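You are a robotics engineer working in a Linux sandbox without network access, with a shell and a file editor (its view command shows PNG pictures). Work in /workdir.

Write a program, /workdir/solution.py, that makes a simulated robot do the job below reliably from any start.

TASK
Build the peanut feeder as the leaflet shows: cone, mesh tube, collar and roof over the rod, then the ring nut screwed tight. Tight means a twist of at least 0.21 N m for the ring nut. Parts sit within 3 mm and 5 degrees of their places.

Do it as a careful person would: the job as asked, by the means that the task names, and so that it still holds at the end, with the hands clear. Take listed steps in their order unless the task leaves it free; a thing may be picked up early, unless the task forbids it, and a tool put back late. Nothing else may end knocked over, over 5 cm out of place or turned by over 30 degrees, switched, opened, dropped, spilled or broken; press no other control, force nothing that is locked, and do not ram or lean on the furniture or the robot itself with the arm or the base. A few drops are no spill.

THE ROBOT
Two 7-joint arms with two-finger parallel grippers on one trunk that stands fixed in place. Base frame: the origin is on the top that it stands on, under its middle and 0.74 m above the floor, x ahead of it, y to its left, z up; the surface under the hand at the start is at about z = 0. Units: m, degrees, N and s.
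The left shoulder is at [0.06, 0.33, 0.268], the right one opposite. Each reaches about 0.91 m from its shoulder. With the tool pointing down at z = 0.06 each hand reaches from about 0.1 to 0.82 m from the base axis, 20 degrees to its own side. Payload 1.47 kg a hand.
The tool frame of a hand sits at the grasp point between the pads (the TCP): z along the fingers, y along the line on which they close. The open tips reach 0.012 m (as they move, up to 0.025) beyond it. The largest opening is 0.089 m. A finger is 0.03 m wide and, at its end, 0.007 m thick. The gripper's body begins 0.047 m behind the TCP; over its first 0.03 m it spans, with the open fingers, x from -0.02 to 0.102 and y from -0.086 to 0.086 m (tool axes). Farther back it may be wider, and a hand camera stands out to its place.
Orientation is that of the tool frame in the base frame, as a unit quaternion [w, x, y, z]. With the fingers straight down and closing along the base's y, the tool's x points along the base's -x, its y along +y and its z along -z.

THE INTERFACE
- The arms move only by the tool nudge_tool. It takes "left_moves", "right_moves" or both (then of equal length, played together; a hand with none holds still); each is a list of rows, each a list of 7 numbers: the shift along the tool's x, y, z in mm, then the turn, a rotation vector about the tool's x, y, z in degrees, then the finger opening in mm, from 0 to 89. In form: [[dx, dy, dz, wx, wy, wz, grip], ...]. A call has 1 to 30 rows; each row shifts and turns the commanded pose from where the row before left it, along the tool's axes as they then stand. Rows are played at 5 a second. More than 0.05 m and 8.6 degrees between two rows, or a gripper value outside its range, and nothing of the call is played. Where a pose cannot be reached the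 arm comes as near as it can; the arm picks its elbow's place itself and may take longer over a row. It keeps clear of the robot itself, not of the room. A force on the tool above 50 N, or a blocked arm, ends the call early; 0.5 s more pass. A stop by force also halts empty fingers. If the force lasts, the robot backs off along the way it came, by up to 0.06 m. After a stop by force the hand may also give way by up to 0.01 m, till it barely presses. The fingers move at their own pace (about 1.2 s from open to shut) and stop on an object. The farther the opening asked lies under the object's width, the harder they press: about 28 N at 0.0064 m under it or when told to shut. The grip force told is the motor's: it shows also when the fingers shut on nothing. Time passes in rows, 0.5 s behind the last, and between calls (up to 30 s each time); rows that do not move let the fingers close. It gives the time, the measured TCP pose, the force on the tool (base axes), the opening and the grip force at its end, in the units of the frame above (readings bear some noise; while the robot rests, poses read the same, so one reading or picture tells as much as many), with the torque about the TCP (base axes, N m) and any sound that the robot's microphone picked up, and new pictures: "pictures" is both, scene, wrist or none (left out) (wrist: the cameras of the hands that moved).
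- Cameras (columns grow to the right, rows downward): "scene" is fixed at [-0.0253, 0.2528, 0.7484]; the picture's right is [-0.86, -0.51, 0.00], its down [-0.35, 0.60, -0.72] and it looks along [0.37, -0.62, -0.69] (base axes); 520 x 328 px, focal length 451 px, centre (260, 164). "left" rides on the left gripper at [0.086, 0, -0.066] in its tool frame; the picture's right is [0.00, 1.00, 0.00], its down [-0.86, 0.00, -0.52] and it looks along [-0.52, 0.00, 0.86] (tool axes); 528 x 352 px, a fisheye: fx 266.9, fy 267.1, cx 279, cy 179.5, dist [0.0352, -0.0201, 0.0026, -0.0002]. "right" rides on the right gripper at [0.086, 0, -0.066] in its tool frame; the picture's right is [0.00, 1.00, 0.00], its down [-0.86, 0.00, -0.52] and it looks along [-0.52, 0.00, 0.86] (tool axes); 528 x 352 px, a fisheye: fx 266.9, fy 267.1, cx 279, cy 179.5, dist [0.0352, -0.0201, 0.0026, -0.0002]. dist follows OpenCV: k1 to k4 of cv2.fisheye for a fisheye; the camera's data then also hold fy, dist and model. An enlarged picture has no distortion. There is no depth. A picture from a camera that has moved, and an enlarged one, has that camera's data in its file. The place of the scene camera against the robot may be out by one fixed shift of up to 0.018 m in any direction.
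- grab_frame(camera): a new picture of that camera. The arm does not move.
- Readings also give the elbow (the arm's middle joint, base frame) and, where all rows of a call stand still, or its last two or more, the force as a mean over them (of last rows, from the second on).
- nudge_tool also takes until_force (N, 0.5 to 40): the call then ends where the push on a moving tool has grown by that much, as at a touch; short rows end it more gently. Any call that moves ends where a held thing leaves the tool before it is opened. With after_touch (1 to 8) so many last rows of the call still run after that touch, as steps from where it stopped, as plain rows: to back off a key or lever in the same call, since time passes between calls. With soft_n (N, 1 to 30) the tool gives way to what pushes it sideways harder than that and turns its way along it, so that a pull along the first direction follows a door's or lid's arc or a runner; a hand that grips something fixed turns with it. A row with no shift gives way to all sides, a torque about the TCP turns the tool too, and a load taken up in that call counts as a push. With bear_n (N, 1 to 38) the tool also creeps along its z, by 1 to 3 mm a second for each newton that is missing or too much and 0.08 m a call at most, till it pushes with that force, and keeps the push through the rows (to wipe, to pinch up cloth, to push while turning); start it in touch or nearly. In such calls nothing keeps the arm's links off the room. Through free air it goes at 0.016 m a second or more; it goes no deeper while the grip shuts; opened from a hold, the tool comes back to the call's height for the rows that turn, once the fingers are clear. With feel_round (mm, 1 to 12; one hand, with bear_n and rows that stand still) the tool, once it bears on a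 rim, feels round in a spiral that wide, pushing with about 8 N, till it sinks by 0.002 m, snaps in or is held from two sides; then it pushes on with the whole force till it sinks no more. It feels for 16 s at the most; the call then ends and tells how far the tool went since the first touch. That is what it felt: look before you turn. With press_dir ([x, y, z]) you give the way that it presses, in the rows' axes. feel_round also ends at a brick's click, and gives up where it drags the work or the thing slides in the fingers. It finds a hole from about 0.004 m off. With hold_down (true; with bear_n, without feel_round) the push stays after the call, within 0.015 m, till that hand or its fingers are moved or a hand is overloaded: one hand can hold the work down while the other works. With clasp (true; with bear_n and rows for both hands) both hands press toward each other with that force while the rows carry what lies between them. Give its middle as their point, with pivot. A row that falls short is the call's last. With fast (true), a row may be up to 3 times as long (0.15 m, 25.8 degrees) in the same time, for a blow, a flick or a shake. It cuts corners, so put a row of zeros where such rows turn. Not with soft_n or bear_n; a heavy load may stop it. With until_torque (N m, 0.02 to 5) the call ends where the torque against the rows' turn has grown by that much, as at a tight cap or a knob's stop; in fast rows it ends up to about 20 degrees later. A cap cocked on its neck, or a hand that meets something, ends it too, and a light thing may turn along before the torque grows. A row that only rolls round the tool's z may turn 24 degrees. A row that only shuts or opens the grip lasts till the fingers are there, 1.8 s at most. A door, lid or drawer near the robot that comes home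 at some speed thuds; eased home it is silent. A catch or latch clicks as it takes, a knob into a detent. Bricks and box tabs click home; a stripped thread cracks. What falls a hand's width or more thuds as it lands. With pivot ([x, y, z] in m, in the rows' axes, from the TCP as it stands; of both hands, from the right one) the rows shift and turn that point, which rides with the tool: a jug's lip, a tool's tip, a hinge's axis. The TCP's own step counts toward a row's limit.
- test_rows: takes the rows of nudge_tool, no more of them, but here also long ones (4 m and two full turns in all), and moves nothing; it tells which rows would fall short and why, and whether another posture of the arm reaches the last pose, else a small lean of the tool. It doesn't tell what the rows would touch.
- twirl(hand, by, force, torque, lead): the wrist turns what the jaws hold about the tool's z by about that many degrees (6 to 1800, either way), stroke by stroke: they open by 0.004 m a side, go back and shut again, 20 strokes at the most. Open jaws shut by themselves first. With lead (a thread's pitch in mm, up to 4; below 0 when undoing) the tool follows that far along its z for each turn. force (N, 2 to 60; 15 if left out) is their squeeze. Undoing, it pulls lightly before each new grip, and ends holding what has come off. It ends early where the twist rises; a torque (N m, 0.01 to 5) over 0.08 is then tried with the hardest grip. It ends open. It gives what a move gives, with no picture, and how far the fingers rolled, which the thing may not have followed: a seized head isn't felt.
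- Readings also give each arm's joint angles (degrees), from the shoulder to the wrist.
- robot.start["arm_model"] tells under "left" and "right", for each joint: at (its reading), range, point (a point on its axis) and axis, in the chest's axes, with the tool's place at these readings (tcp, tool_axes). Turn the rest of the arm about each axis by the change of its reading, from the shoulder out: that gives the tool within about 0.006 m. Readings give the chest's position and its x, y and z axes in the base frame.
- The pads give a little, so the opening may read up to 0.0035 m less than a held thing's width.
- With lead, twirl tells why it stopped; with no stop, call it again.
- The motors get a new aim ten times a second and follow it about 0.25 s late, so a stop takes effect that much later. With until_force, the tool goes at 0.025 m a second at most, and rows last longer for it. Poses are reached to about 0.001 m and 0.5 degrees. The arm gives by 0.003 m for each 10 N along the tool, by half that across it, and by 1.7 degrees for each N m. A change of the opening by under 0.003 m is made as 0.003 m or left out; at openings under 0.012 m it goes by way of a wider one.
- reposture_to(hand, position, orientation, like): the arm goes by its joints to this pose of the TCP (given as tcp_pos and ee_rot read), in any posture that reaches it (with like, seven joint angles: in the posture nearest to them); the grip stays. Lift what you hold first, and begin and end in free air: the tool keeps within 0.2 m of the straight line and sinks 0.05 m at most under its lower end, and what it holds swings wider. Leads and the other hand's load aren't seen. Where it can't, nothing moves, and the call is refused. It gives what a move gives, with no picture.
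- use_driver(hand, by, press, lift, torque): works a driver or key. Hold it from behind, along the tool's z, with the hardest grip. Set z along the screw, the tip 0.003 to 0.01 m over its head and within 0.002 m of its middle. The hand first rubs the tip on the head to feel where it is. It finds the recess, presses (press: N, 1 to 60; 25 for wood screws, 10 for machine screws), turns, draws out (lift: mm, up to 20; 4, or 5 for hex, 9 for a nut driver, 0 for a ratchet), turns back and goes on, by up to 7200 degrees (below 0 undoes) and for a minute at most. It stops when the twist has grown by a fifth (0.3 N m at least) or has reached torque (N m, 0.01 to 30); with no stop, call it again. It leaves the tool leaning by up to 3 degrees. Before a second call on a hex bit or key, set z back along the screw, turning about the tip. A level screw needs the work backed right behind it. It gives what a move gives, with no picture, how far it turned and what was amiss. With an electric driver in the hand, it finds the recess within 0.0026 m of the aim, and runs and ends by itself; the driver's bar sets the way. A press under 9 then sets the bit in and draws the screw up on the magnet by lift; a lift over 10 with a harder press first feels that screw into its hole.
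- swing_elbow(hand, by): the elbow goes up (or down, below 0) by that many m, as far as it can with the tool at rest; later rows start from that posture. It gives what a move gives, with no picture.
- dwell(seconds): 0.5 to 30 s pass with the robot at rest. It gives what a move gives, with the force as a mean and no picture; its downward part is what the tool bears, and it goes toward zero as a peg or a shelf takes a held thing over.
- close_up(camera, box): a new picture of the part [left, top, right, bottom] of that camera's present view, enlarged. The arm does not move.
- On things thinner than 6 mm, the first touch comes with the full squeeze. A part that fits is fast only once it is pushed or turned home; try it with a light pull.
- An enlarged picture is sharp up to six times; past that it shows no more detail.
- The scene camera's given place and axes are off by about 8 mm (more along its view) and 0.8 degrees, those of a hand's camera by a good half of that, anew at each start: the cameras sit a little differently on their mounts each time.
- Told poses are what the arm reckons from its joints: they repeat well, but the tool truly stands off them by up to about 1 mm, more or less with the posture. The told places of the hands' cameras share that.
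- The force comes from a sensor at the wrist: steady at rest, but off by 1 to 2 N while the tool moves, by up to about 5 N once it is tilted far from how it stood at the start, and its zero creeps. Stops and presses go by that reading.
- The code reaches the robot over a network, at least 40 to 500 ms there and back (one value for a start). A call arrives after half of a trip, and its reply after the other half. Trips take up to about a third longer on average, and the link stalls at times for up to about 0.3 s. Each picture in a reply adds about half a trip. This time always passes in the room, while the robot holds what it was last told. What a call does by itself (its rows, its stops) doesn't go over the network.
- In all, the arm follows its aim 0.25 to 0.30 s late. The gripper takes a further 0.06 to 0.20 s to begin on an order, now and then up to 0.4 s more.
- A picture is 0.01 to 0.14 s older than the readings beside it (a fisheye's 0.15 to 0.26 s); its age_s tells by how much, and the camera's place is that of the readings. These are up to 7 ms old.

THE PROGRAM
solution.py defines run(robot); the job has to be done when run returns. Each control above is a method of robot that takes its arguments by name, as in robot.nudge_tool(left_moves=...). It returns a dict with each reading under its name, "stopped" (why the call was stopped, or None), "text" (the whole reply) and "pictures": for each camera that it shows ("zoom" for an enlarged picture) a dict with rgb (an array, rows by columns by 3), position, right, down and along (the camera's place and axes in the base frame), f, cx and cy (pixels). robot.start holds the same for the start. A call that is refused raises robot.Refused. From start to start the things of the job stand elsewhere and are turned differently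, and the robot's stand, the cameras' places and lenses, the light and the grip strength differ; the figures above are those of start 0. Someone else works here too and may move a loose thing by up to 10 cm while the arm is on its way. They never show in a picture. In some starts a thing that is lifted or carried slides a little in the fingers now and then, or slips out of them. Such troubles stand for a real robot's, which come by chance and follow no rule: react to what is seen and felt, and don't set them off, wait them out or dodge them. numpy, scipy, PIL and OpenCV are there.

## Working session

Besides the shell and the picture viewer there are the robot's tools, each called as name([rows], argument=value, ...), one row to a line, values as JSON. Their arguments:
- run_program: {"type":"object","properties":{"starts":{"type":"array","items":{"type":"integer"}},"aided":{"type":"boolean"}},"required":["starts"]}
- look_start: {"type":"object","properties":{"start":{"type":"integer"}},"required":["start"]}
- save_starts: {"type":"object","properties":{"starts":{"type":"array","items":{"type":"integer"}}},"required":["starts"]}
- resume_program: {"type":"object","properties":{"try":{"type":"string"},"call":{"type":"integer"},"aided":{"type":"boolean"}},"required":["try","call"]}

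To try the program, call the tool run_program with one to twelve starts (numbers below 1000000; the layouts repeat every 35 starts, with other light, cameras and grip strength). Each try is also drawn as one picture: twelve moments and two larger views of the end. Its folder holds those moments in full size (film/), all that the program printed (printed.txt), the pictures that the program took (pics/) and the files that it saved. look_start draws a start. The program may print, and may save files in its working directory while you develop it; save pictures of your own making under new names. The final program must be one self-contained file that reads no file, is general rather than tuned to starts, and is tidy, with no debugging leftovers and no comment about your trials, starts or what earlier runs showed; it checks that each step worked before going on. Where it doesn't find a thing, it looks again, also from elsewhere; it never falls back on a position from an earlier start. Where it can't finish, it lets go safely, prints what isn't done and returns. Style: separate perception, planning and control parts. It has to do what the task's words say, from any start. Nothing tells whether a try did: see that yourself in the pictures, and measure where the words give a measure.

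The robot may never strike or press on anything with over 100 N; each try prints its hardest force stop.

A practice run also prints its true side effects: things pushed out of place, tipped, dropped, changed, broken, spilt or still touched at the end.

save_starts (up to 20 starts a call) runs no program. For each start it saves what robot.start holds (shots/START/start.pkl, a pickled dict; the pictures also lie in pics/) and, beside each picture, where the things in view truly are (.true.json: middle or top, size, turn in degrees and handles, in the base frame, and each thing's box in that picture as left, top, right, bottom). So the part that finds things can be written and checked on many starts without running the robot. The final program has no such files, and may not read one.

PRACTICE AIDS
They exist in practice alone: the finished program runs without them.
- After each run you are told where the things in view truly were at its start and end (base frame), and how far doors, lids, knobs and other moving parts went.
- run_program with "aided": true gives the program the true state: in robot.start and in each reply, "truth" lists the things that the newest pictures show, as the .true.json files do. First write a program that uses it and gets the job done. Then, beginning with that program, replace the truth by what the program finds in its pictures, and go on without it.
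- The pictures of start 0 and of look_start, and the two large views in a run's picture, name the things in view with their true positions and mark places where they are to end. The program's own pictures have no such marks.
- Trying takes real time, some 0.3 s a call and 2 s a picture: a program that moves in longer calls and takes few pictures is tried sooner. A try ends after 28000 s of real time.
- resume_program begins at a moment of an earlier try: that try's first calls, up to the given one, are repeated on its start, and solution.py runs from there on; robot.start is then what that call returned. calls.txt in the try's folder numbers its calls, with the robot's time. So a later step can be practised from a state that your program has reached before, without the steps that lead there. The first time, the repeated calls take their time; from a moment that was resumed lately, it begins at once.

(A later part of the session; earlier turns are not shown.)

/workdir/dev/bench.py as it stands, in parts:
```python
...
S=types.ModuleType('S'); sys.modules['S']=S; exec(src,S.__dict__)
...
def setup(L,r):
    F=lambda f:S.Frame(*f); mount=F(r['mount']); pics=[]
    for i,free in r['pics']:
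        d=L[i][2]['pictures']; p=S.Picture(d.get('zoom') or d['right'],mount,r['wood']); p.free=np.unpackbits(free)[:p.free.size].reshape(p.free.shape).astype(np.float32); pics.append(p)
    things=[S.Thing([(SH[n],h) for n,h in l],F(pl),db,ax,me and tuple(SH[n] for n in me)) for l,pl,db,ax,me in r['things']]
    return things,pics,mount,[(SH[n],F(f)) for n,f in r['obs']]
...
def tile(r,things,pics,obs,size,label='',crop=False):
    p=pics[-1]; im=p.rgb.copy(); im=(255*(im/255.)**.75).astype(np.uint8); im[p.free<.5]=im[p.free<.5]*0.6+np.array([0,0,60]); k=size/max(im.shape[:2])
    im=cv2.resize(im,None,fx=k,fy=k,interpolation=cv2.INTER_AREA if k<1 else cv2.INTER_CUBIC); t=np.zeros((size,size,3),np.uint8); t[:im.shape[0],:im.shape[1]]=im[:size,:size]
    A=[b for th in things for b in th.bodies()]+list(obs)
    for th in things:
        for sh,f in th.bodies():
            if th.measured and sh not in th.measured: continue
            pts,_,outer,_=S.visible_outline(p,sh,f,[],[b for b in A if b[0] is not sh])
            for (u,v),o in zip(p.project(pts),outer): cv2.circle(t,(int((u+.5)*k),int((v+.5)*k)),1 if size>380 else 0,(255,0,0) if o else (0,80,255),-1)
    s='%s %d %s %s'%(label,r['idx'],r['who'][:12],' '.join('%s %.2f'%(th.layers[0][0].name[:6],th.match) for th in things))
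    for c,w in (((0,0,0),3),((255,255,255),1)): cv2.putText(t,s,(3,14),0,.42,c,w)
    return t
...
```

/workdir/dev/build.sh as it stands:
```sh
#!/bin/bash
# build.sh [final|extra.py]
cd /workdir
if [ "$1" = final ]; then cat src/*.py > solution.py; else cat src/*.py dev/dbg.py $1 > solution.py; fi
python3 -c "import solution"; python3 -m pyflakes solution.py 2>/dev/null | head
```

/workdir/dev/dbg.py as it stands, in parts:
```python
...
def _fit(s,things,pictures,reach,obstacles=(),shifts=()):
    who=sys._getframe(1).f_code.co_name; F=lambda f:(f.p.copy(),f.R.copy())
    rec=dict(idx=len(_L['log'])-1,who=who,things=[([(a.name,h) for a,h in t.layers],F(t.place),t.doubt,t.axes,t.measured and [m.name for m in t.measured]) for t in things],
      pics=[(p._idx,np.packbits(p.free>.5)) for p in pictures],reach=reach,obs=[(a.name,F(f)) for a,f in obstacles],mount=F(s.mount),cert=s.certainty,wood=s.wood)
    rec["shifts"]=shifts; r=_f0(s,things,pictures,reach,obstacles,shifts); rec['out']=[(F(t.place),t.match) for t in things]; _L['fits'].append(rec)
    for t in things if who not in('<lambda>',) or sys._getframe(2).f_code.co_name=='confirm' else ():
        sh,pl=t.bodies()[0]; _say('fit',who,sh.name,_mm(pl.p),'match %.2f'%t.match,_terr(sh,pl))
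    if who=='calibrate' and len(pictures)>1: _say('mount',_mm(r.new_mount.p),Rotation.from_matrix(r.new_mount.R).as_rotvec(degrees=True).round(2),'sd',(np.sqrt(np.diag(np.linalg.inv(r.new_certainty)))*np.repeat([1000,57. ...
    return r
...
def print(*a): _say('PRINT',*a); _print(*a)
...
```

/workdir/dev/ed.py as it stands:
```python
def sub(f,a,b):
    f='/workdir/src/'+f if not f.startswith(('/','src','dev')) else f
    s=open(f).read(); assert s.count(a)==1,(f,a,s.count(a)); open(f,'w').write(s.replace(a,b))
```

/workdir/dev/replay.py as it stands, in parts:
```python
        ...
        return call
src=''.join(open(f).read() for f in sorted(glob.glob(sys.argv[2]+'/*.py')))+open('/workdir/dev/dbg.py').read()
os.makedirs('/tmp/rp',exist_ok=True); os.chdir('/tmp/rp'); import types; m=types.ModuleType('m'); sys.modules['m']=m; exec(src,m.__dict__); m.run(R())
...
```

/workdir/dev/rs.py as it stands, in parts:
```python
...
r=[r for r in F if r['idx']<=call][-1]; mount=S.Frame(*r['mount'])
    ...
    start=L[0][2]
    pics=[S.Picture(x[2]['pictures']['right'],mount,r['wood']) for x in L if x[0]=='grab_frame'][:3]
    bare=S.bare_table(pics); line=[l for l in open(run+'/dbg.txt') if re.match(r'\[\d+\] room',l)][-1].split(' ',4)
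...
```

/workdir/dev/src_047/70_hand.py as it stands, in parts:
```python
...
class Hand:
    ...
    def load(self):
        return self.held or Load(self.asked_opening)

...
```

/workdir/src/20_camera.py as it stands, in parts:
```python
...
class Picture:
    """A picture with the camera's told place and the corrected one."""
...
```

```bash
cd /workdir && PYTHONPATH=dev python3 - <<'E'
from ed import sub
sub('dev/dbg.py','cert=s.certainty,wood=s.wood)','cert=s.certainty,wood=s.wood,gains=s.gains)')
sub('dev/bench.py',"p=S.Picture(d.get('zoom') or d['right'],mount,r['wood'])","d=d.get('zoom') or d['right']; p=S.Picture({**d,'rgb':d['rgb']*r.get('gains',1)},mount,r['wood'])")
sub('dev/bench.py',"p=pics[-1]; im=p.rgb.copy();","p=pics[-1]; im=np.clip(p.rgb,0,255);")
sub('dev/rs.py',"pics=[S.Picture(x[2]['pictures']['right'],mount,r['wood'])","pics=[S.Picture({**x[2]['pictures']['right'],'rgb':x[2]['pictures']['right']['rgb']*r.get('gains',1)},mount,r['wood'])")
E
for r in runs/047*; do echo $r $(tail -1 $r/dbg.txt) $(grep -c . $r/calls.txt); done; awk -F'[][]' '$2>=190 && $2<=240' runs/047_start164/dbg.txt | cut -c1-220; cat runs/047_start164/printed.txt | head -40
```

```text
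runs/047_start127 [600] cpu 183 600
runs/047_start152 [506] cpu 149 506
runs/047_start154 [413] cpu 106 413
runs/047_start162 [587] cpu 200 587
runs/047_start164 [995] cpu 1417 995
runs/047_start197 [2] cpu 0 2
[190]    nudge set_fingers<pick<fetch 1  t 380.4 p [382.9, -290.5, 28.0] F [-0.2, -0.6, 0.6] Tz -0.01 w 30.0  
[191]    nudge rise<travel<view 11  t 383.6 p [382.2, -289.6, 222.7] F [-0.3, -0.1, -0.5] Tz 0.0 w 30.0  
[191] route to [159.0, -21.0, 304.0, -40.0, -12.0, 0.0] cost 0.8 min 0.8 total 0.9  cpu 79
[192]    nudge pass_through<travel<view 9  t 386.5 p [317.7, -132.6, 259.7] F [-0.2, -0.3, -0.7] Tz 0.01 w 30.0  
[193]    nudge pass_through<travel<view 9  t 389.1 p [159.4, -21.3, 303.7] F [-0.2, -0.1, -0.3] Tz 0.0 w 30.0  
[193] arrived; joint miss 0 [  8. -50.  50. 128.  24.  88.  85.]
[195] fit <lambda> dish [218.0, -70.9, -0.2] match 0.98 
[195] route to [239.0, -71.0, 245.0, 180.0, -89.0, 0.0] cost 0.5 min 0.5 total 4.2 JOINTS [[8, -50, 50, 128, 24, 88, 85], [94, -3, -28, 107, 22, 117, -19], [155, -49, -117, 111, 21, 111, -126]] cpu 80
[196]    repos go_by_joints<travel<thread 0  t 391.9 p [118.6, -23.4, 349.1] F [-0.4, 0.0, -0.5] Tz 0.0 w 30.0  
[197]    repos go_by_joints<travel<thread 0  t 393.3 p [102.2, -31.1, 373.0] F [-0.1, 0.1, -0.5] Tz 0.0 w 30.0  
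[198]    repos go_by_joints<travel<thread 0  t 394.6 p [97.8, -34.5, 374.6] F [-0.1, -0.1, -0.2] Tz 0.0 w 30.0  
[199]    repos go_by_joints<travel<thread 0  t 396.0 p [95.3, -31.6, 358.8] F [-0.3, 0.1, -0.2] Tz 0.02 w 30.0  
[200]    repos go_by_joints<travel<thread 0  t 397.4 p [89.5, -27.2, 336.1] F [-0.3, 0.1, -0.3] Tz 0.03 w 30.0  
[201]    repos go_by_joints<travel<thread 0  t 399.2 p [124.3, -42.2, 370.5] F [-0.2, 0.1, 0.2] Tz 0.01 w 0.0 stopped (right hand): the held thing left the tool; the commanded pose is now the measured one ['heard: thud']
[202]    nudge set_fingers<release<check_hold 1  t 400.5 p [124.3, -42.1, 370.4] F [-0.2, -0.1, 0.0] Tz 0.0 w 16.0  
[202] PRINT Trying again to put on the ring nut: the ring nut slipped out of the fingers.
[202] route to [116.0, 8.0, 303.0, 80.0, 12.0, 0.0] cost 0.8 min 0.8 total 0.9  cpu 80
[203]    nudge pass_through<travel<view 11  t 403.9 p [115.5, 8.1, 304.1] F [-0.3, 0.0, 0.2] Tz 0.01 w 16.0  
[203] arrived; joint miss 2 [ 98. -17. -15. 120.  -3.  89.   4.]
[205] fit <lambda> ring nut [181.5, -50.2, 17.8] match 0.64 
[205] fit <lambda> ring nut [214.7, -55.9, 0.0] match 0.00 
[205] fit <lambda> ring nut [217.9, -47.1, 34.8] match 0.15 
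[205] fit <lambda> ring nut [201.5, -53.8, 34.7] match 0.18 
[205] fit <lambda> ring nut [198.6, -56.6, 37.5] match 0.15 
[205] fit <lambda> ring nut [217.5, -47.4, 33.8] match 0.33 
[205] fit <lambda> ring nut [226.8, -62.0, 7.8] match 0.14 
[205] fit <lambda> ring nut [216.9, -46.8, 35.3] match 0.00 
[205] fit <lambda> ring nut [225.9, -49.6, 30.5] match 0.08 
[205] fit <lambda> ring nut [231.0, -61.8, 7.8] match 0.06 
[205] fit <lambda> ring nut [207.3, -68.0, 7.9] match 0.28 
[205] fit <lambda> ring nut [224.7, -53.9, 28.5] match 0.00 
[205] NOWAY from [ 0.116  0.008  0.304 80.286 11.983  0.041] [ 98. -17. -15. 120.  -3.  89.   4.] min cost 349.4 [ 0.253 -0.01   0.197 27.619 15.     0.   ]
[205] route to [218.0, 6.0, 303.0, 65.0, 12.0, 0.0] cost 0.8 min 0.8 total 0.8  cpu 95
[206]    nudge pass_through<travel<view 7  t 421.5 p [217.9, 5.7, 303.3] F [-0.3, -0.1, 0.1] Tz 0.01 w 26.0  
[206] arrived; joint miss 1 [ 92. -12. -24. 114.  -4.  88.   4.]
[208] fit <lambda> ring nut [179.5, -49.9, 18.1] match 0.65 
[208] fit <lambda> ring nut [191.9, -40.5, -0.0] match 0.22 
[208] fit <lambda> ring nut [182.2, -45.4, 27.2] match 0.54 
[208] fit <lambda> ring nut [178.5, -52.0, 14.2] match 0.49 
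[208] fit <lambda> ring nut [179.9, -46.8, 9.0] match 0.53 
[208] fit <lambda> ring nut [183.5, -44.4, 30.2] match 0.46 
[208] fit <lambda> ring nut [214.3, -47.5, 28.6] match 0.19 
[208] fit <lambda> ring nut [209.5, -55.1, 7.5] match 0.37 
[208] fit <lambda> ring nut [179.5, -50.4, 16.3] match 0.74 
[208] fit <lambda> ring nut [185.4, -57.6, 9.2] match 0.32 
[208] fit <lambda> ring nut [225.6, -62.2, 7.8] match 0.09 
[208] fit <lambda> ring nut [227.0, -54.3, 21.9] match 0.03 
[208] route to [79.0, 35.0, 197.0, 135.0, 40.0, 0.0] cost 35.1 min 35.1 total 78.7  cpu 105
[209]    nudge pass_through<travel<sweep 8  t 435.2 p [78.5, 35.5, 267.1] F [-0.1, -0.3, -0.1] Tz 0.01 w 0.0  
[210]    nudge pass_through<travel<sweep 7  t 437.5 p [80.0, 34.3, 195.4] F [-0.6, -0.2, 0.1] Tz 0.04 w 0.0  
[211] arrived; joint miss 5 [105.   8.  -4. 115. -21.  92. -29.]
[212]    nudge go<sweep<fetch 30 {'until_force': 8} t 444.5 p [148.0, -33.8, 84.4] F [-0.3, 0.1, 0.1] Tz 0.01 w 0.0  
[213]    nudge go<sweep<fetch 8 {'until_force': 8} t 446.9 p [166.4, -52.2, 55.1] F [-0.4, 0.4, 0.2] Tz 0.0 w 0.0  
[214]    nudge sweep<fetch<put_on 3 {'until_force': 5} t 448.2 p [166.9, -52.2, 49.5] F [-0.5, 0.4, 0.0] Tz 0.01 w 0.0  
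[215]    nudge sweep<fetch<put_on 15 {'until_force': 10} t 452.0 p [199.1, 15.4, 49.3] F [-0.5, 0.0, -0.2] Tz 0.03 w 0.0  
[216]    nudge rise<travel<view 9  t 454.7 p [184.7, 29.1, 196.9] F [-0.5, 0.3, 0.1] Tz 0.0 w 0.0  
[216] route to [215.0, 6.0, 303.0, 65.0, 12.0, 0.0] cost 0.8 min 0.8 total 4.1  cpu 107
[217]    nudge pass_through<travel<view 8  t 458.5 p [172.8, -6.9, 247.8] F [-0.6, 0.2, 0.1] Tz 0.02 w 0.0  
[218]    nudge pass_through<travel<view 8  t 460.8 p [216.0, 6.1, 303.7] F [-0.2, 0.2, 0.2] Tz 0.01 w 0.0  
[218] arrived; joint miss 1 [ 89. -12. -22. 114.  -4.  89.   4.]
[220] fit <lambda> ring nut [215.4, -61.5, 11.6] match 0.00 
[220] fit <lambda> ring nut [218.3, -51.0, 0.0] match 0.00 
[220] fit <lambda> ring nut [221.9, -47.4, 28.7] match 0.27 
[220] fit <lambda> ring nut [220.8, -56.1, 8.8] match 0.43 
[220] fit <lambda> ring nut [215.8, -55.3, 8.5] match 0.28 
[220] fit <lambda> ring nut [218.3, -51.6, 26.8] match 0.46 
[220] fit <lambda> ring nut [186.4, -42.3, 11.4] match 0.38 
[220] fit <lambda> ring nut [212.0, -58.6, 9.0] match 0.25 
[220] fit <lambda> ring nut [211.8, -52.1, 27.0] match 0.42 
[220] fit <lambda> ring nut [221.3, -58.9, 9.0] match 0.00 
[220] fit <lambda> ring nut [217.6, -57.6, 14.6] match 0.18 
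[220] fit <lambda> ring nut [210.5, -61.0, 9.0] match 0.00 
[220] route to [201.0, -44.0, 303.0, 64.0, 12.0, 0.0] cost 0.8 min 0.8 total 0.8  cpu 114
[221]    nudge pass_through<travel<view 5  t 470.7 p [200.6, -44.2, 303.4] F [-0.4, -0.2, 0.1] Tz 0.01 w 0.0  
[221] arrived; joint miss 2 [ 91. -23. -22. 124.  -7.  90.   8.]
[223] fit <lambda> ring nut [187.1, -39.1, 14.5] match 0.33 
[223] fit <lambda> ring nut [194.7, -34.2, 0.0] match 0.00 
[223] fit <lambda> ring nut [187.8, -37.3, 13.2] match 0.53 
[223] fit <lambda> ring nut [188.3, -41.7, 9.3] match 0.58 
[223] fit <lambda> ring nut [188.2, -38.6, 17.9] match 0.56 
[223] fit <lambda> ring nut [191.0, -36.7, 25.3] match 0.45 
[223] fit <lambda> ring nut [191.6, -26.0, 21.3] match 0.27 
[223] fit <lambda> ring nut [188.8, -33.5, 8.2] match 0.54 
[223] fit <lambda> ring nut [188.9, -31.2, 8.5] match 0.36 
[223] fit <lambda> ring nut [192.3, -39.7, 9.4] match 0.46 
[223] fit <lambda> ring nut [186.4, -38.9, 11.7] match 0.00 
[223] fit <lambda> ring nut [191.4, -33.3, 20.3] match 0.30 
[223] NOWAY from [ 0.201 -0.044  0.303 63.866 11.914 -0.015] [ 91. -23. -22. 124.  -7.  90.   8.] min cost 349.4 [ 0.195 -0.035  0.196  3.9   -8.     0.   ]
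[223] route to [228.0, 10.0, 303.0, 64.0, 12.0, 0.0] cost 0.8 min 0.8 total 0.8  cpu 127
[224]    nudge pass_through<travel<view 5  t 486.0 p [227.9, 10.5, 302.8] F [-0.8, -0.1, -0.1] Tz 0.03 w 26.0  
[224] arrived; joint miss 1 [ 90. -10. -24. 113.  -3.  89.   4.]
[226] fit <lambda> ring nut [215.1, -61.7, 11.6] match 0.00 
[226] fit <lambda> ring nut [214.9, -49.7, -0.0] match 0.09 
[226] fit <lambda> ring nut [219.2, -48.8, 28.6] match 0.25 
[226] fit <lambda> ring nut [226.1, -62.8, 6.4] match 0.09 
[226] fit <lambda> ring nut [214.8, -57.8, 8.6] match 0.25 
[226] fit <lambda> ring nut [230.6, -51.6, 30.6] match 0.11 
[226] fit <lambda> ring nut [231.7, -53.0, 28.4] match 0.44 
[226] fit <lambda> ring nut [218.4, -56.7, 8.8] match 0.36 
[226] fit <lambda> ring nut [209.7, -60.1, 8.9] match 0.15 
[226] fit <lambda> ring nut [231.0, -53.5, 27.2] match 0.24 
[226] fit <lambda> ring nut [230.8, -51.2, 31.7] match 0.20 
[226] fit <lambda> ring nut [219.7, -50.3, 26.7] match 0.37 
[226] route to [201.0, -44.0, 303.0, 64.0, 12.0, 0.0] cost 0.8 min 0.8 total 0.8  cpu 134
[227]    nudge pass_through<travel<view 5  t 495.1 p [200.5, -43.9, 303.7] F [-0.5, -0.1, 0.0] Tz 0.0 w 26.0  
[227] arrived; joint miss 1 [ 91. -23. -22. 124.  -7.  90.   8.]
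[229] fit <lambda> ring nut [186.9, -38.9, 14.6] match 0.35 
[229] fit <lambda> ring nut [195.0, -34.4, 0.0] match 0.00 
[229] fit <lambda> ring nut [187.6, -37.2, 13.3] match 0.54 
[229] fit <lambda> ring nut [188.1, -41.5, 9.3] match 0.60 
[229] fit <lambda> ring nut [188.0, -38.4, 17.9] match 0.58 
[229] fit <lambda> ring nut [191.0, -36.6, 25.3] match 0.47 
[229] fit <lambda> ring nut [191.4, -26.3, 21.3] match 0.29 
[229] fit <lambda> ring nut [188.7, -30.9, 8.5] match 0.35 
[229] fit <lambda> ring nut [188.7, -33.3, 8.1] match 0.54 
[229] fit <lambda> ring nut [190.9, -35.3, 8.7] match 0.33 
[229] fit <lambda> ring nut [190.9, -35.4, 8.8] match 0.63 
[229] fit <lambda> ring nut [186.3, -39.4, 11.7] match 0.00 
[229] NOWAY from [ 0.2   -0.044  0.304 63.612 11.917 -0.042] [ 91. -23. -22. 124.  -7.  90.   8.] min cost 332.4 [   0.219   -0.056    0.194 -180.       0.       0.   ]
[229] PRINT Trying again to put on the ring nut: no room for the arm.
[229] route to [219.0, -71.0, 237.0, -105.0, 0.0, 0.0] cost 3.5 min 3.5 total 6.1 JOINTS [[91, -23, -22, 124, -7, 90, 8], [52, -11, 10, 119, -1, 68, 76], [36, -36, 19, 146, 12, 69, 152]] cpu 146
[230]    repos go_by_joints<travel<hover_over 0  t 509.8 p [220.3, -9.1, 304.8] F [-0.3, -0.1, 0.0] Tz 0.0 w 26.0  
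[231]    repos go_by_joints<travel<hover_over 0  t 511.2 p [242.7, 24.7, 300.2] F [-0.4, -0.2, -0.1] Tz 0.0 w 26.0  
[232]    repos go_by_joints<travel<hover_over 0  t 512.6 p [268.6, 55.7, 291.8] F [-0.5, -0.2, -0.2] Tz 0.0 w 26.0  
[233]    repos go_by_joints<travel<hover_over 0  t 513.9 p [254.3, 22.5, 283.6] F [-0.2, -0.1, 0.1] Tz 0.01 w 26.0  
[234]    repos go_by_joints<travel<hover_over 0  t 515.2 p [241.3, -9.6, 271.5] F [-0.6, 0.0, -0.2] Tz -0.01 w 26.0  
[235]    repos go_by_joints<travel<hover_over 0  t 516.5 p [229.4, -40.8, 255.6] F [-0.3, -0.6, -0.4] Tz 0.0 w 26.0  
[236]    repos go_by_joints<travel<hover_over 0  t 517.9 p [218.6, -71.2, 236.8] F [-0.2, 0.2, -0.2] Tz 0.0 w 26.0  
[237] arrived; joint miss 1 [ 36. -36.  19. 145.  12.  69. 152.]
[239] fit <lambda> dish [218.3, -94.4, -0.1] match 0.21 
[240]    nudge go<pick<make_room 1 {'until_force': 10} t 520.6 p [218.3, -71.8, 226.2] F [-0.3, -0.1, -0.2] Tz 0.01 w 26.0  
Trying again to put on the cone: the cone slipped out of the fingers.
Trying again to put on the collar: the collar slipped out of the fingers.
Trying again to put on the ring nut: the ring nut slipped out of the fingers.
Trying again to put on the ring nut: no room for the arm.
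Trying again to put on the ring nut: no room for the arm.
Trying again to put on the ring nut: no room for the arm.
Trying again to put on the ring nut: no room for the arm.
Trying again to put on the ring nut: no room for the arm.
Trying again to put on the ring nut: the hand did not get through (stopped in row 8 (right hand): the force on the tool changed by as much as was asked; the commanded pose now lies on the row's line, as far along as the tool got).
Trying again to put on the ring nut: the dish is not where it was.
Trying again to put on the ring nut: the ring nut does not show on the feeder.
Trying again to put on the ring nut: no grip on the ring nut reaches the rod.
Trying again to put on the ring nut: no room for the arm.
Trying again to put on the ring nut: no room for the arm.
Trying again to put on the ring nut: no room for the arm.
Trying again to put on the ring nut: no room for the arm.
Trying again to put on the ring nut: no room for the arm.
Trying again to put on the ring nut: no room for the arm.
Trying again to put on the ring nut: no room for the arm.
Trying again to put on the ring nut: no room for the arm.
Trying again to put on the ring nut: the dish is not where it was.
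Stopped: the dish is nowhere to be seen. Not done: put on the ring nut, tighten the nut.
```

```bash
cd /workdir && python3 - <<'E'
import pickle,numpy as np,cv2
L=pickle.load(open('runs/047_start164/log.pkl','rb'))
ims=[]
for i in (204,205,208,219,223,229):
    d=L[i][2]['pictures']; d=d.get('zoom') or d['right']; im=d['rgb']; print(i,im.shape)
    k=400/im.shape[0]; im=cv2.resize(im,None,fx=k,fy=k); im=im[:, :600]; t=np.zeros((400,600 if i in(204,219) else 400,3),np.uint8); t[:,:im.shape[1]]=im[:,:t.shape[1]]
    ims.append((255*(t/255.)**.7).astype(np.uint8))
cv2.imwrite('dev/a.png',np.vstack([np.hstack(ims[:3]),np.hstack(ims[3:])])[...,::-1])
E
ls runs/032_start22; awk -F'[][]' '$2>=500 && $2<=512' runs/032_start22/dbg.txt | cut -c1-200 | head -40
```

```text
204 (352, 528, 3)
205 (528, 528, 3)
208 (528, 528, 3)
219 (352, 528, 3)
223 (528, 528, 3)
229 (528, 528, 3)
calls.txt
dbg.txt
film
film.png
fits.pkl
log.pkl
noway.pkl
pics
printed.txt
solution.py
[500] fit <lambda> ring nut [378.3, -434.8, 11.7] match 0.90 err [-0.8, 1.8, 0.0] tilt 104.1/104 yaw 157/-23.0
[501]    nudge go<pick<fetch 1  t 1147.4 p [391.2, -401.1, 57.1] F [0.3, 0.4, -0.3] Tz 0.01 w 42.9  
[502]    nudge go<reach_in<pick 6 {'until_force': 8} t 1149.4 p [388.0, -412.6, 33.3] F [0.0, 0.2, -0.5] Tz 0.02 w 42.9  
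[503]    nudge reach_in<pick<fetch 10 {'until_force': 3} t 1151.7 p [387.0, -412.2, 28.0] F [0.3, 0.1, -0.2] Tz 0.0 w 42.9 stopped in row 8 (right hand): the force on the tool changed by as much as wa
[504]    nudge reach_in<pick<fetch 1  t 1152.7 p [386.8, -412.2, 29.1] F [0.0, 0.1, -0.3] Tz 0.02 w 42.9  
[505]    nudge set_fingers<pick<fetch 1  t 1154.2 p [386.8, -413.3, 29.0] F [0.4, 0.4, 0.0] Tz 0.0 w 29.9  
[506]    nudge rise<travel<view 12  t 1157.6 p [417.7, -336.5, 223.0] F [-0.1, 0.5, -0.7] Tz 0.03 w 29.9  
[506] route to [245.0, -87.0, 377.0, 67.0, 25.0, 0.0] cost 2.5 min 2.5 total 4.0  cpu 264
[507]    nudge travel<view<view_feeder 16  t 1160.1 p [374.6, -212.2, 285.2] F [0.0, -0.2, -0.2] Tz -0.01 w 0.0 stopped in row 8 (right hand): the held thing left the tool; the commanded pose is now t
[508]    nudge set_fingers<release<check_hold 1  t 1161.4 p [374.7, -212.1, 285.3] F [-0.1, 0.0, -0.1] Tz 0.02 w 16.1  
[508] PRINT Trying again to put on the ring nut: the ring nut slipped out of the fingers.
[508] route to [461.0, -182.0, 391.0, 20.0, 12.0, 0.0] cost 1.6 min 1.6 total 1.8  cpu 264
[509]    nudge travel<view<find 11  t 1164.7 p [460.6, -181.7, 391.2] F [-0.2, 0.2, -0.4] Tz 0.03 w 16.1  
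[509] arrived; joint miss 1 [  9.   3.  12.  85.  -1. 104.   1.]
[511] fit <lambda> ring nut [195.4, -203.4, 6.4] match 0.00 err [-12.1, -20.7, 2.2] tilt 45.0/105 yaw 173/-137.0
[511] fit <lambda> ring nut [200.8, -204.2, 11.6] match 0.00 err [-23.6, -21.5, -11.1] tilt 104.0/105 yaw -45/-137.0
[511] fit <lambda> ring nut [204.8, -202.3, 19.1] match 0.03 err [-16.1, -22.4, -3.8] tilt 104.7/105 yaw 172/-137.0
[511] fit <lambda> ring nut [197.7, -223.7, 35.4] match 0.00 err [-13.3, -17.9, 0.5] tilt 150.0/105 yaw 90/-137.0
[511] fit <lambda> ring nut [206.3, -203.4, 25.3] match 0.09 err [-16.4, -19.6, -2.5] tilt 120.1/105 yaw 177/-137.0
[511] fit <lambda> ring nut [205.3, -202.2, 4.6] match 0.00 err [-8.6, -15.5, 3.5] tilt 30.1/105 yaw 107/-137.0
[511] fit <lambda> ring nut [201.9, -202.3, 15.1] match 0.00 err [-18.6, -22.6, -8.0] tilt 105.0/105 yaw 158/-137.0
[511] fit <lambda> ring nut [207.9, -198.9, 4.5] match 0.01 err [-5.6, -12.3, 3.4] tilt 30.0/105 yaw 75/-137.0
[511] fit <lambda> ring nut [194.8, -204.2, 6.4] match 0.00 err [-12.7, -21.6, 2.2] tilt 45.0/105 yaw 144/-137.0
[511] fit <lambda> ring nut [201.7, -221.4, 37.7] match 0.00 err [-11.8, -21.1, 0.9] tilt 165.0/105 yaw 120/-137.0
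[512] fit <lambda> ring nut [211.9, -201.4, 11.7] match 0.00 err [-15.0, -15.7, -11.1] tilt 104.2/105 yaw -57/-137.0
[512] fit <lambda> ring nut [207.9, -199.2, 4.5] match 0.03 err [-5.4, -12.6, 3.4] tilt 30.0/105 yaw 110/-137.0
[512] fit <lambda> ring nut [200.9, -204.8, 4.6] match 0.00 err [-12.9, -18.2, 3.5] tilt 30.1/105 yaw 74/-137.0
[512] fit <lambda> ring nut [206.8, -213.9, 37.5] match 0.14 err [-7.8, -14.4, 0.7] tilt 164.9/105 yaw 104/-137.0
[512] fit <lambda> ring nut [206.0, -204.1, 14.8] match 0.00 err [-18.0, -21.8, -8.0] tilt 104.3/105 yaw 145/-137.0
[512] fit <lambda> ring nut [207.0, -210.6, 28.4] match 0.22 err [-6.7, -0.9, -3.3] tilt 134.6/105 yaw 167/-137.0
[512] fit <lambda> ring nut [208.6, -203.4, 9.0] match 0.00 err [-17.3, -20.0, -9.0] tilt 90.0/105 yaw -50/-137.0
[512] fit <lambda> ring nut [211.9, -202.9, 13.0] match 0.00 err [-14.0, -19.6, -5.0] tilt 90.1/105 yaw 131/-137.0
[512] fit <lambda> ring nut [207.9, -200.4, 6.4] match 0.00 err [-6.7, -17.7, 2.2] tilt 45.0/105 yaw 143/-137.0
[512] fit <lambda> ring nut [206.4, -223.4, 28.5] match 0.00 err [-11.5, -15.5, -3.3] tilt 135.0/105 yaw -172/-137.0
[512] route to [472.0, -204.0, 299.0, 17.0, 12.0, 0.0] cost 1.0 min 1.0 total 1.3  cpu 282
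```

View /workdir/dev/a.png

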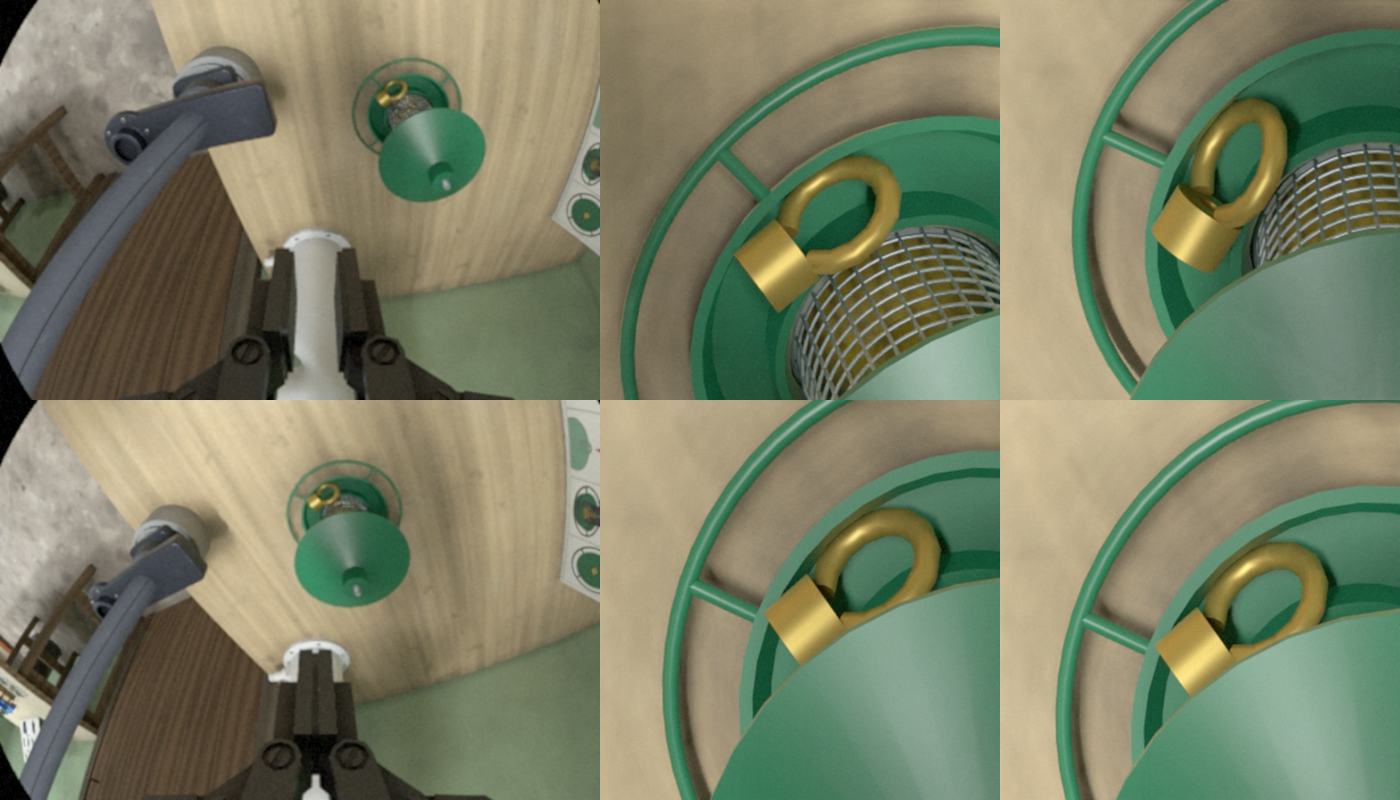

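```bash
cd /workdir && for r in runs/0[34]*; do [ -f $r/printed.txt ] && echo $r $(grep "Trying again" $r/printed.txt | cut -d: -f1 | sort | uniq -c | sort -rn | head -1) $(tail -1 $r/printed.txt | cut -c1-40); done | awk '$2>=4' ; cat dev/nw.py; cat dev/t_why.py | head -30
```

```text
runs/030_start29 [ 0.1556 -0.1602 0.2046 -189.9027
runs/031_start29 [ 0.2053 -0.1597 0.221 74.9961 24.4234
runs/032_start22 12 Trying again to put on the ring nut Stopped: could not put on the ring nut.
runs/032_start27 The feeder is built; the nut was tighten
runs/032_start29 12 Trying again to put on the ring nut Stopped: could not put on the ring nut.
runs/032_start34 The feeder is built; the nut was tighten
runs/033_start29 45 14.5 4.7 low 20.1 (90, -1) x -13.7 y
runs/034_start12 20 Trying again to put on the cone Stopped: could not put on the cone. Not
runs/034_start2 The feeder is built; the nut was tighten
runs/034_start29 The feeder is built; the nut was tighten
runs/034_start8 The feeder is built; the nut was tighten
runs/035_start12 8 Trying again to put on the ring nut The feeder is built; the nut was tighten
runs/035_start21 20 Trying again to put on the mesh tube Stopped: could not put on the mesh tube.
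runs/035_start22 20 Trying again to tighten the nut Stopped: could not tighten the nut. Not
runs/037_start15 The feeder is built; the nut was tighten
runs/037_start18 The feeder is built; the nut was tighten
runs/037_start22 20 Trying again to put on the ring nut Stopped: could not put on the ring nut.
runs/038_start20 The feeder is built; the nut was tighten
runs/038_start23 The feeder is built; the nut was tighten
runs/038_start24 The feeder is built; the nut was tighten
runs/038_start29 The feeder is built; the nut was tighten
runs/039_start29 [np.float64(0.04), -0.28, -0.29, -0.23,
runs/040_start29 []
runs/041_start61 4 Trying again to put on the cone The feeder is built; the nut was tighten
runs/041_start63 The feeder is built; the nut was tighten
runs/041_start66 The feeder is built; the nut was tighten
runs/041_start67 The feeder is built; the nut was tighten
runs/043_start71 30 Trying again to put on the collar Stopped: could not put on the collar. No
runs/043_start75 30 Trying again to put on the mesh tube Stopped: could not put on the mesh tube.
runs/043_start82 30 Trying again to put on the roof Stopped: could not put on the roof. Not
runs/043_start86 8 Trying again to put on the ring nut The feeder is built; the nut was tighten
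runs/045_start107 The feeder is built; the nut was tighten
runs/045_start122 The feeder is built; the nut was tighten
runs/045_start132 4 Trying again to put on the ring nut The feeder is built; the nut was tighten
runs/046_start22 7.49039185e+01 1.05238363e-01]
runs/047_start164 19 Trying again to put on the ring nut Stopped: the dish is nowhere to be seen.
runs/047_start197 Stopped: unsupported operand type(s) for
import sys; from bench import *
np.set_printoptions(precision=3,suppress=True,linewidth=170)
def state(g,k=0):
    run=runs(g)[-1]; d=pickle.load(open(run+'/noway.pkl','rb'))[k]; st=pickle.load(open(run+'/log.pkl','rb'))[0][2]; F=lambda f:S.Frame(*f)
    room=S.Room(*d['walls'],[S.Leaflet(F(f),w) for f,w in d['leaflets']],d['bare'],{SH[n]:F(f) for n,f in d['places'].items()},[(SH[n],h) for n,h in d['stack']])
    o,n,f=d['load']; return S.Planner(S.ArmModel(st,'right'),room),d,S.Load(o,n and SH[n],f and F(f)),[SH[n] for n in d['touching']]
def why(pl,q,way,load,touch=()):
    rec={}; f=pl.slacks
    def g(q,load,touching=(),floor=0):
        r=f(q,load,touching,floor)
        for k,v in r.items(): rec[k]=min(rec.get(k,1),v.min())
        return r
    pl.slacks=g; q2,l=pl.play(q,way[None],load,touch); del pl.slacks
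    return q2[0],{'least':round(1000*l[0]),**{k:round(1000*v) for k,v in rec.items() if v<.005}}
if __name__=='__main__':
    pl,d,load,touch=state(sys.argv[1]); q,start=d['q'],d['start']
    print({k:round(1000*v[0]) for k,v in pl.slacks(q[None],load).items()})
    for i in np.argsort(d['costs'])[:3]:
        st=d['stretches'][i]; print('cost %.1f'%d['costs'][i],st[0],st[-1])
        for w in list(pl.ways(start,st[0],load))[::7]:
            q2,r=why(pl,q,w,load); print('   ',r,np.degrees(q2).round(),why(pl,q2,S.yawed(st,w[-1,3]-st[0,3]),load,touch)[1])
import sys; A_=sys.argv[1:]; sys.argv=sys.argv[:1]
exec(open('/workdir/dev/t_plan.py').read())
def why(pl,S,load,touch):
    rec={}
    f=pl.slacks
    def g(q,poses,load,touching=()):
        r=f(q,poses,load,touching)
        for k,v in r.items(): rec[k]=min(rec.get(k,1),v.min())
        return r
    pl.slacks=g; import builtins; E=globals()['ELBOW_OFFSETS']; globals()['ELBOW_OFFSETS']=(); c=pl.rate(S[None],load,touch); globals()['ELBOW_OFFSETS']=E; del pl.slacks
    return {k:round(1000*v) for k,v in rec.items() if v<.02}
if __name__=='__main__':
  for s in map(int,A_):
    A,h,room=true_room(s); pl=Planner(A,room)
    for p in PARTS[:4]: room.places.pop(p); room.stack.append((p,p.seat))
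    g,S,c=grip_choices(pl,NUT); P0=room.places[NUT]; print(s,P0.p.round(3),round(bearing(P0.R[:,2])),'wall',room.right_wall,'dish',room.places[DISH].p.round(3))
    for i in range(len(g)):
        load=Load(g[i].opening,NUT,tool_frame(g[i].pose(P0)).inverse()@P0)
        if g[i].fit_for_rod and abs(load.upright[0])>72 and abs(g[i].lean)<30: print('  ',g[i].lean,round(load.upright[0]),'%.1f'%c[i],'thr %.1f'%threadings(pl,load)[1].min(),why(pl,S[i],Load(g[i].opening),[NUT]))
```

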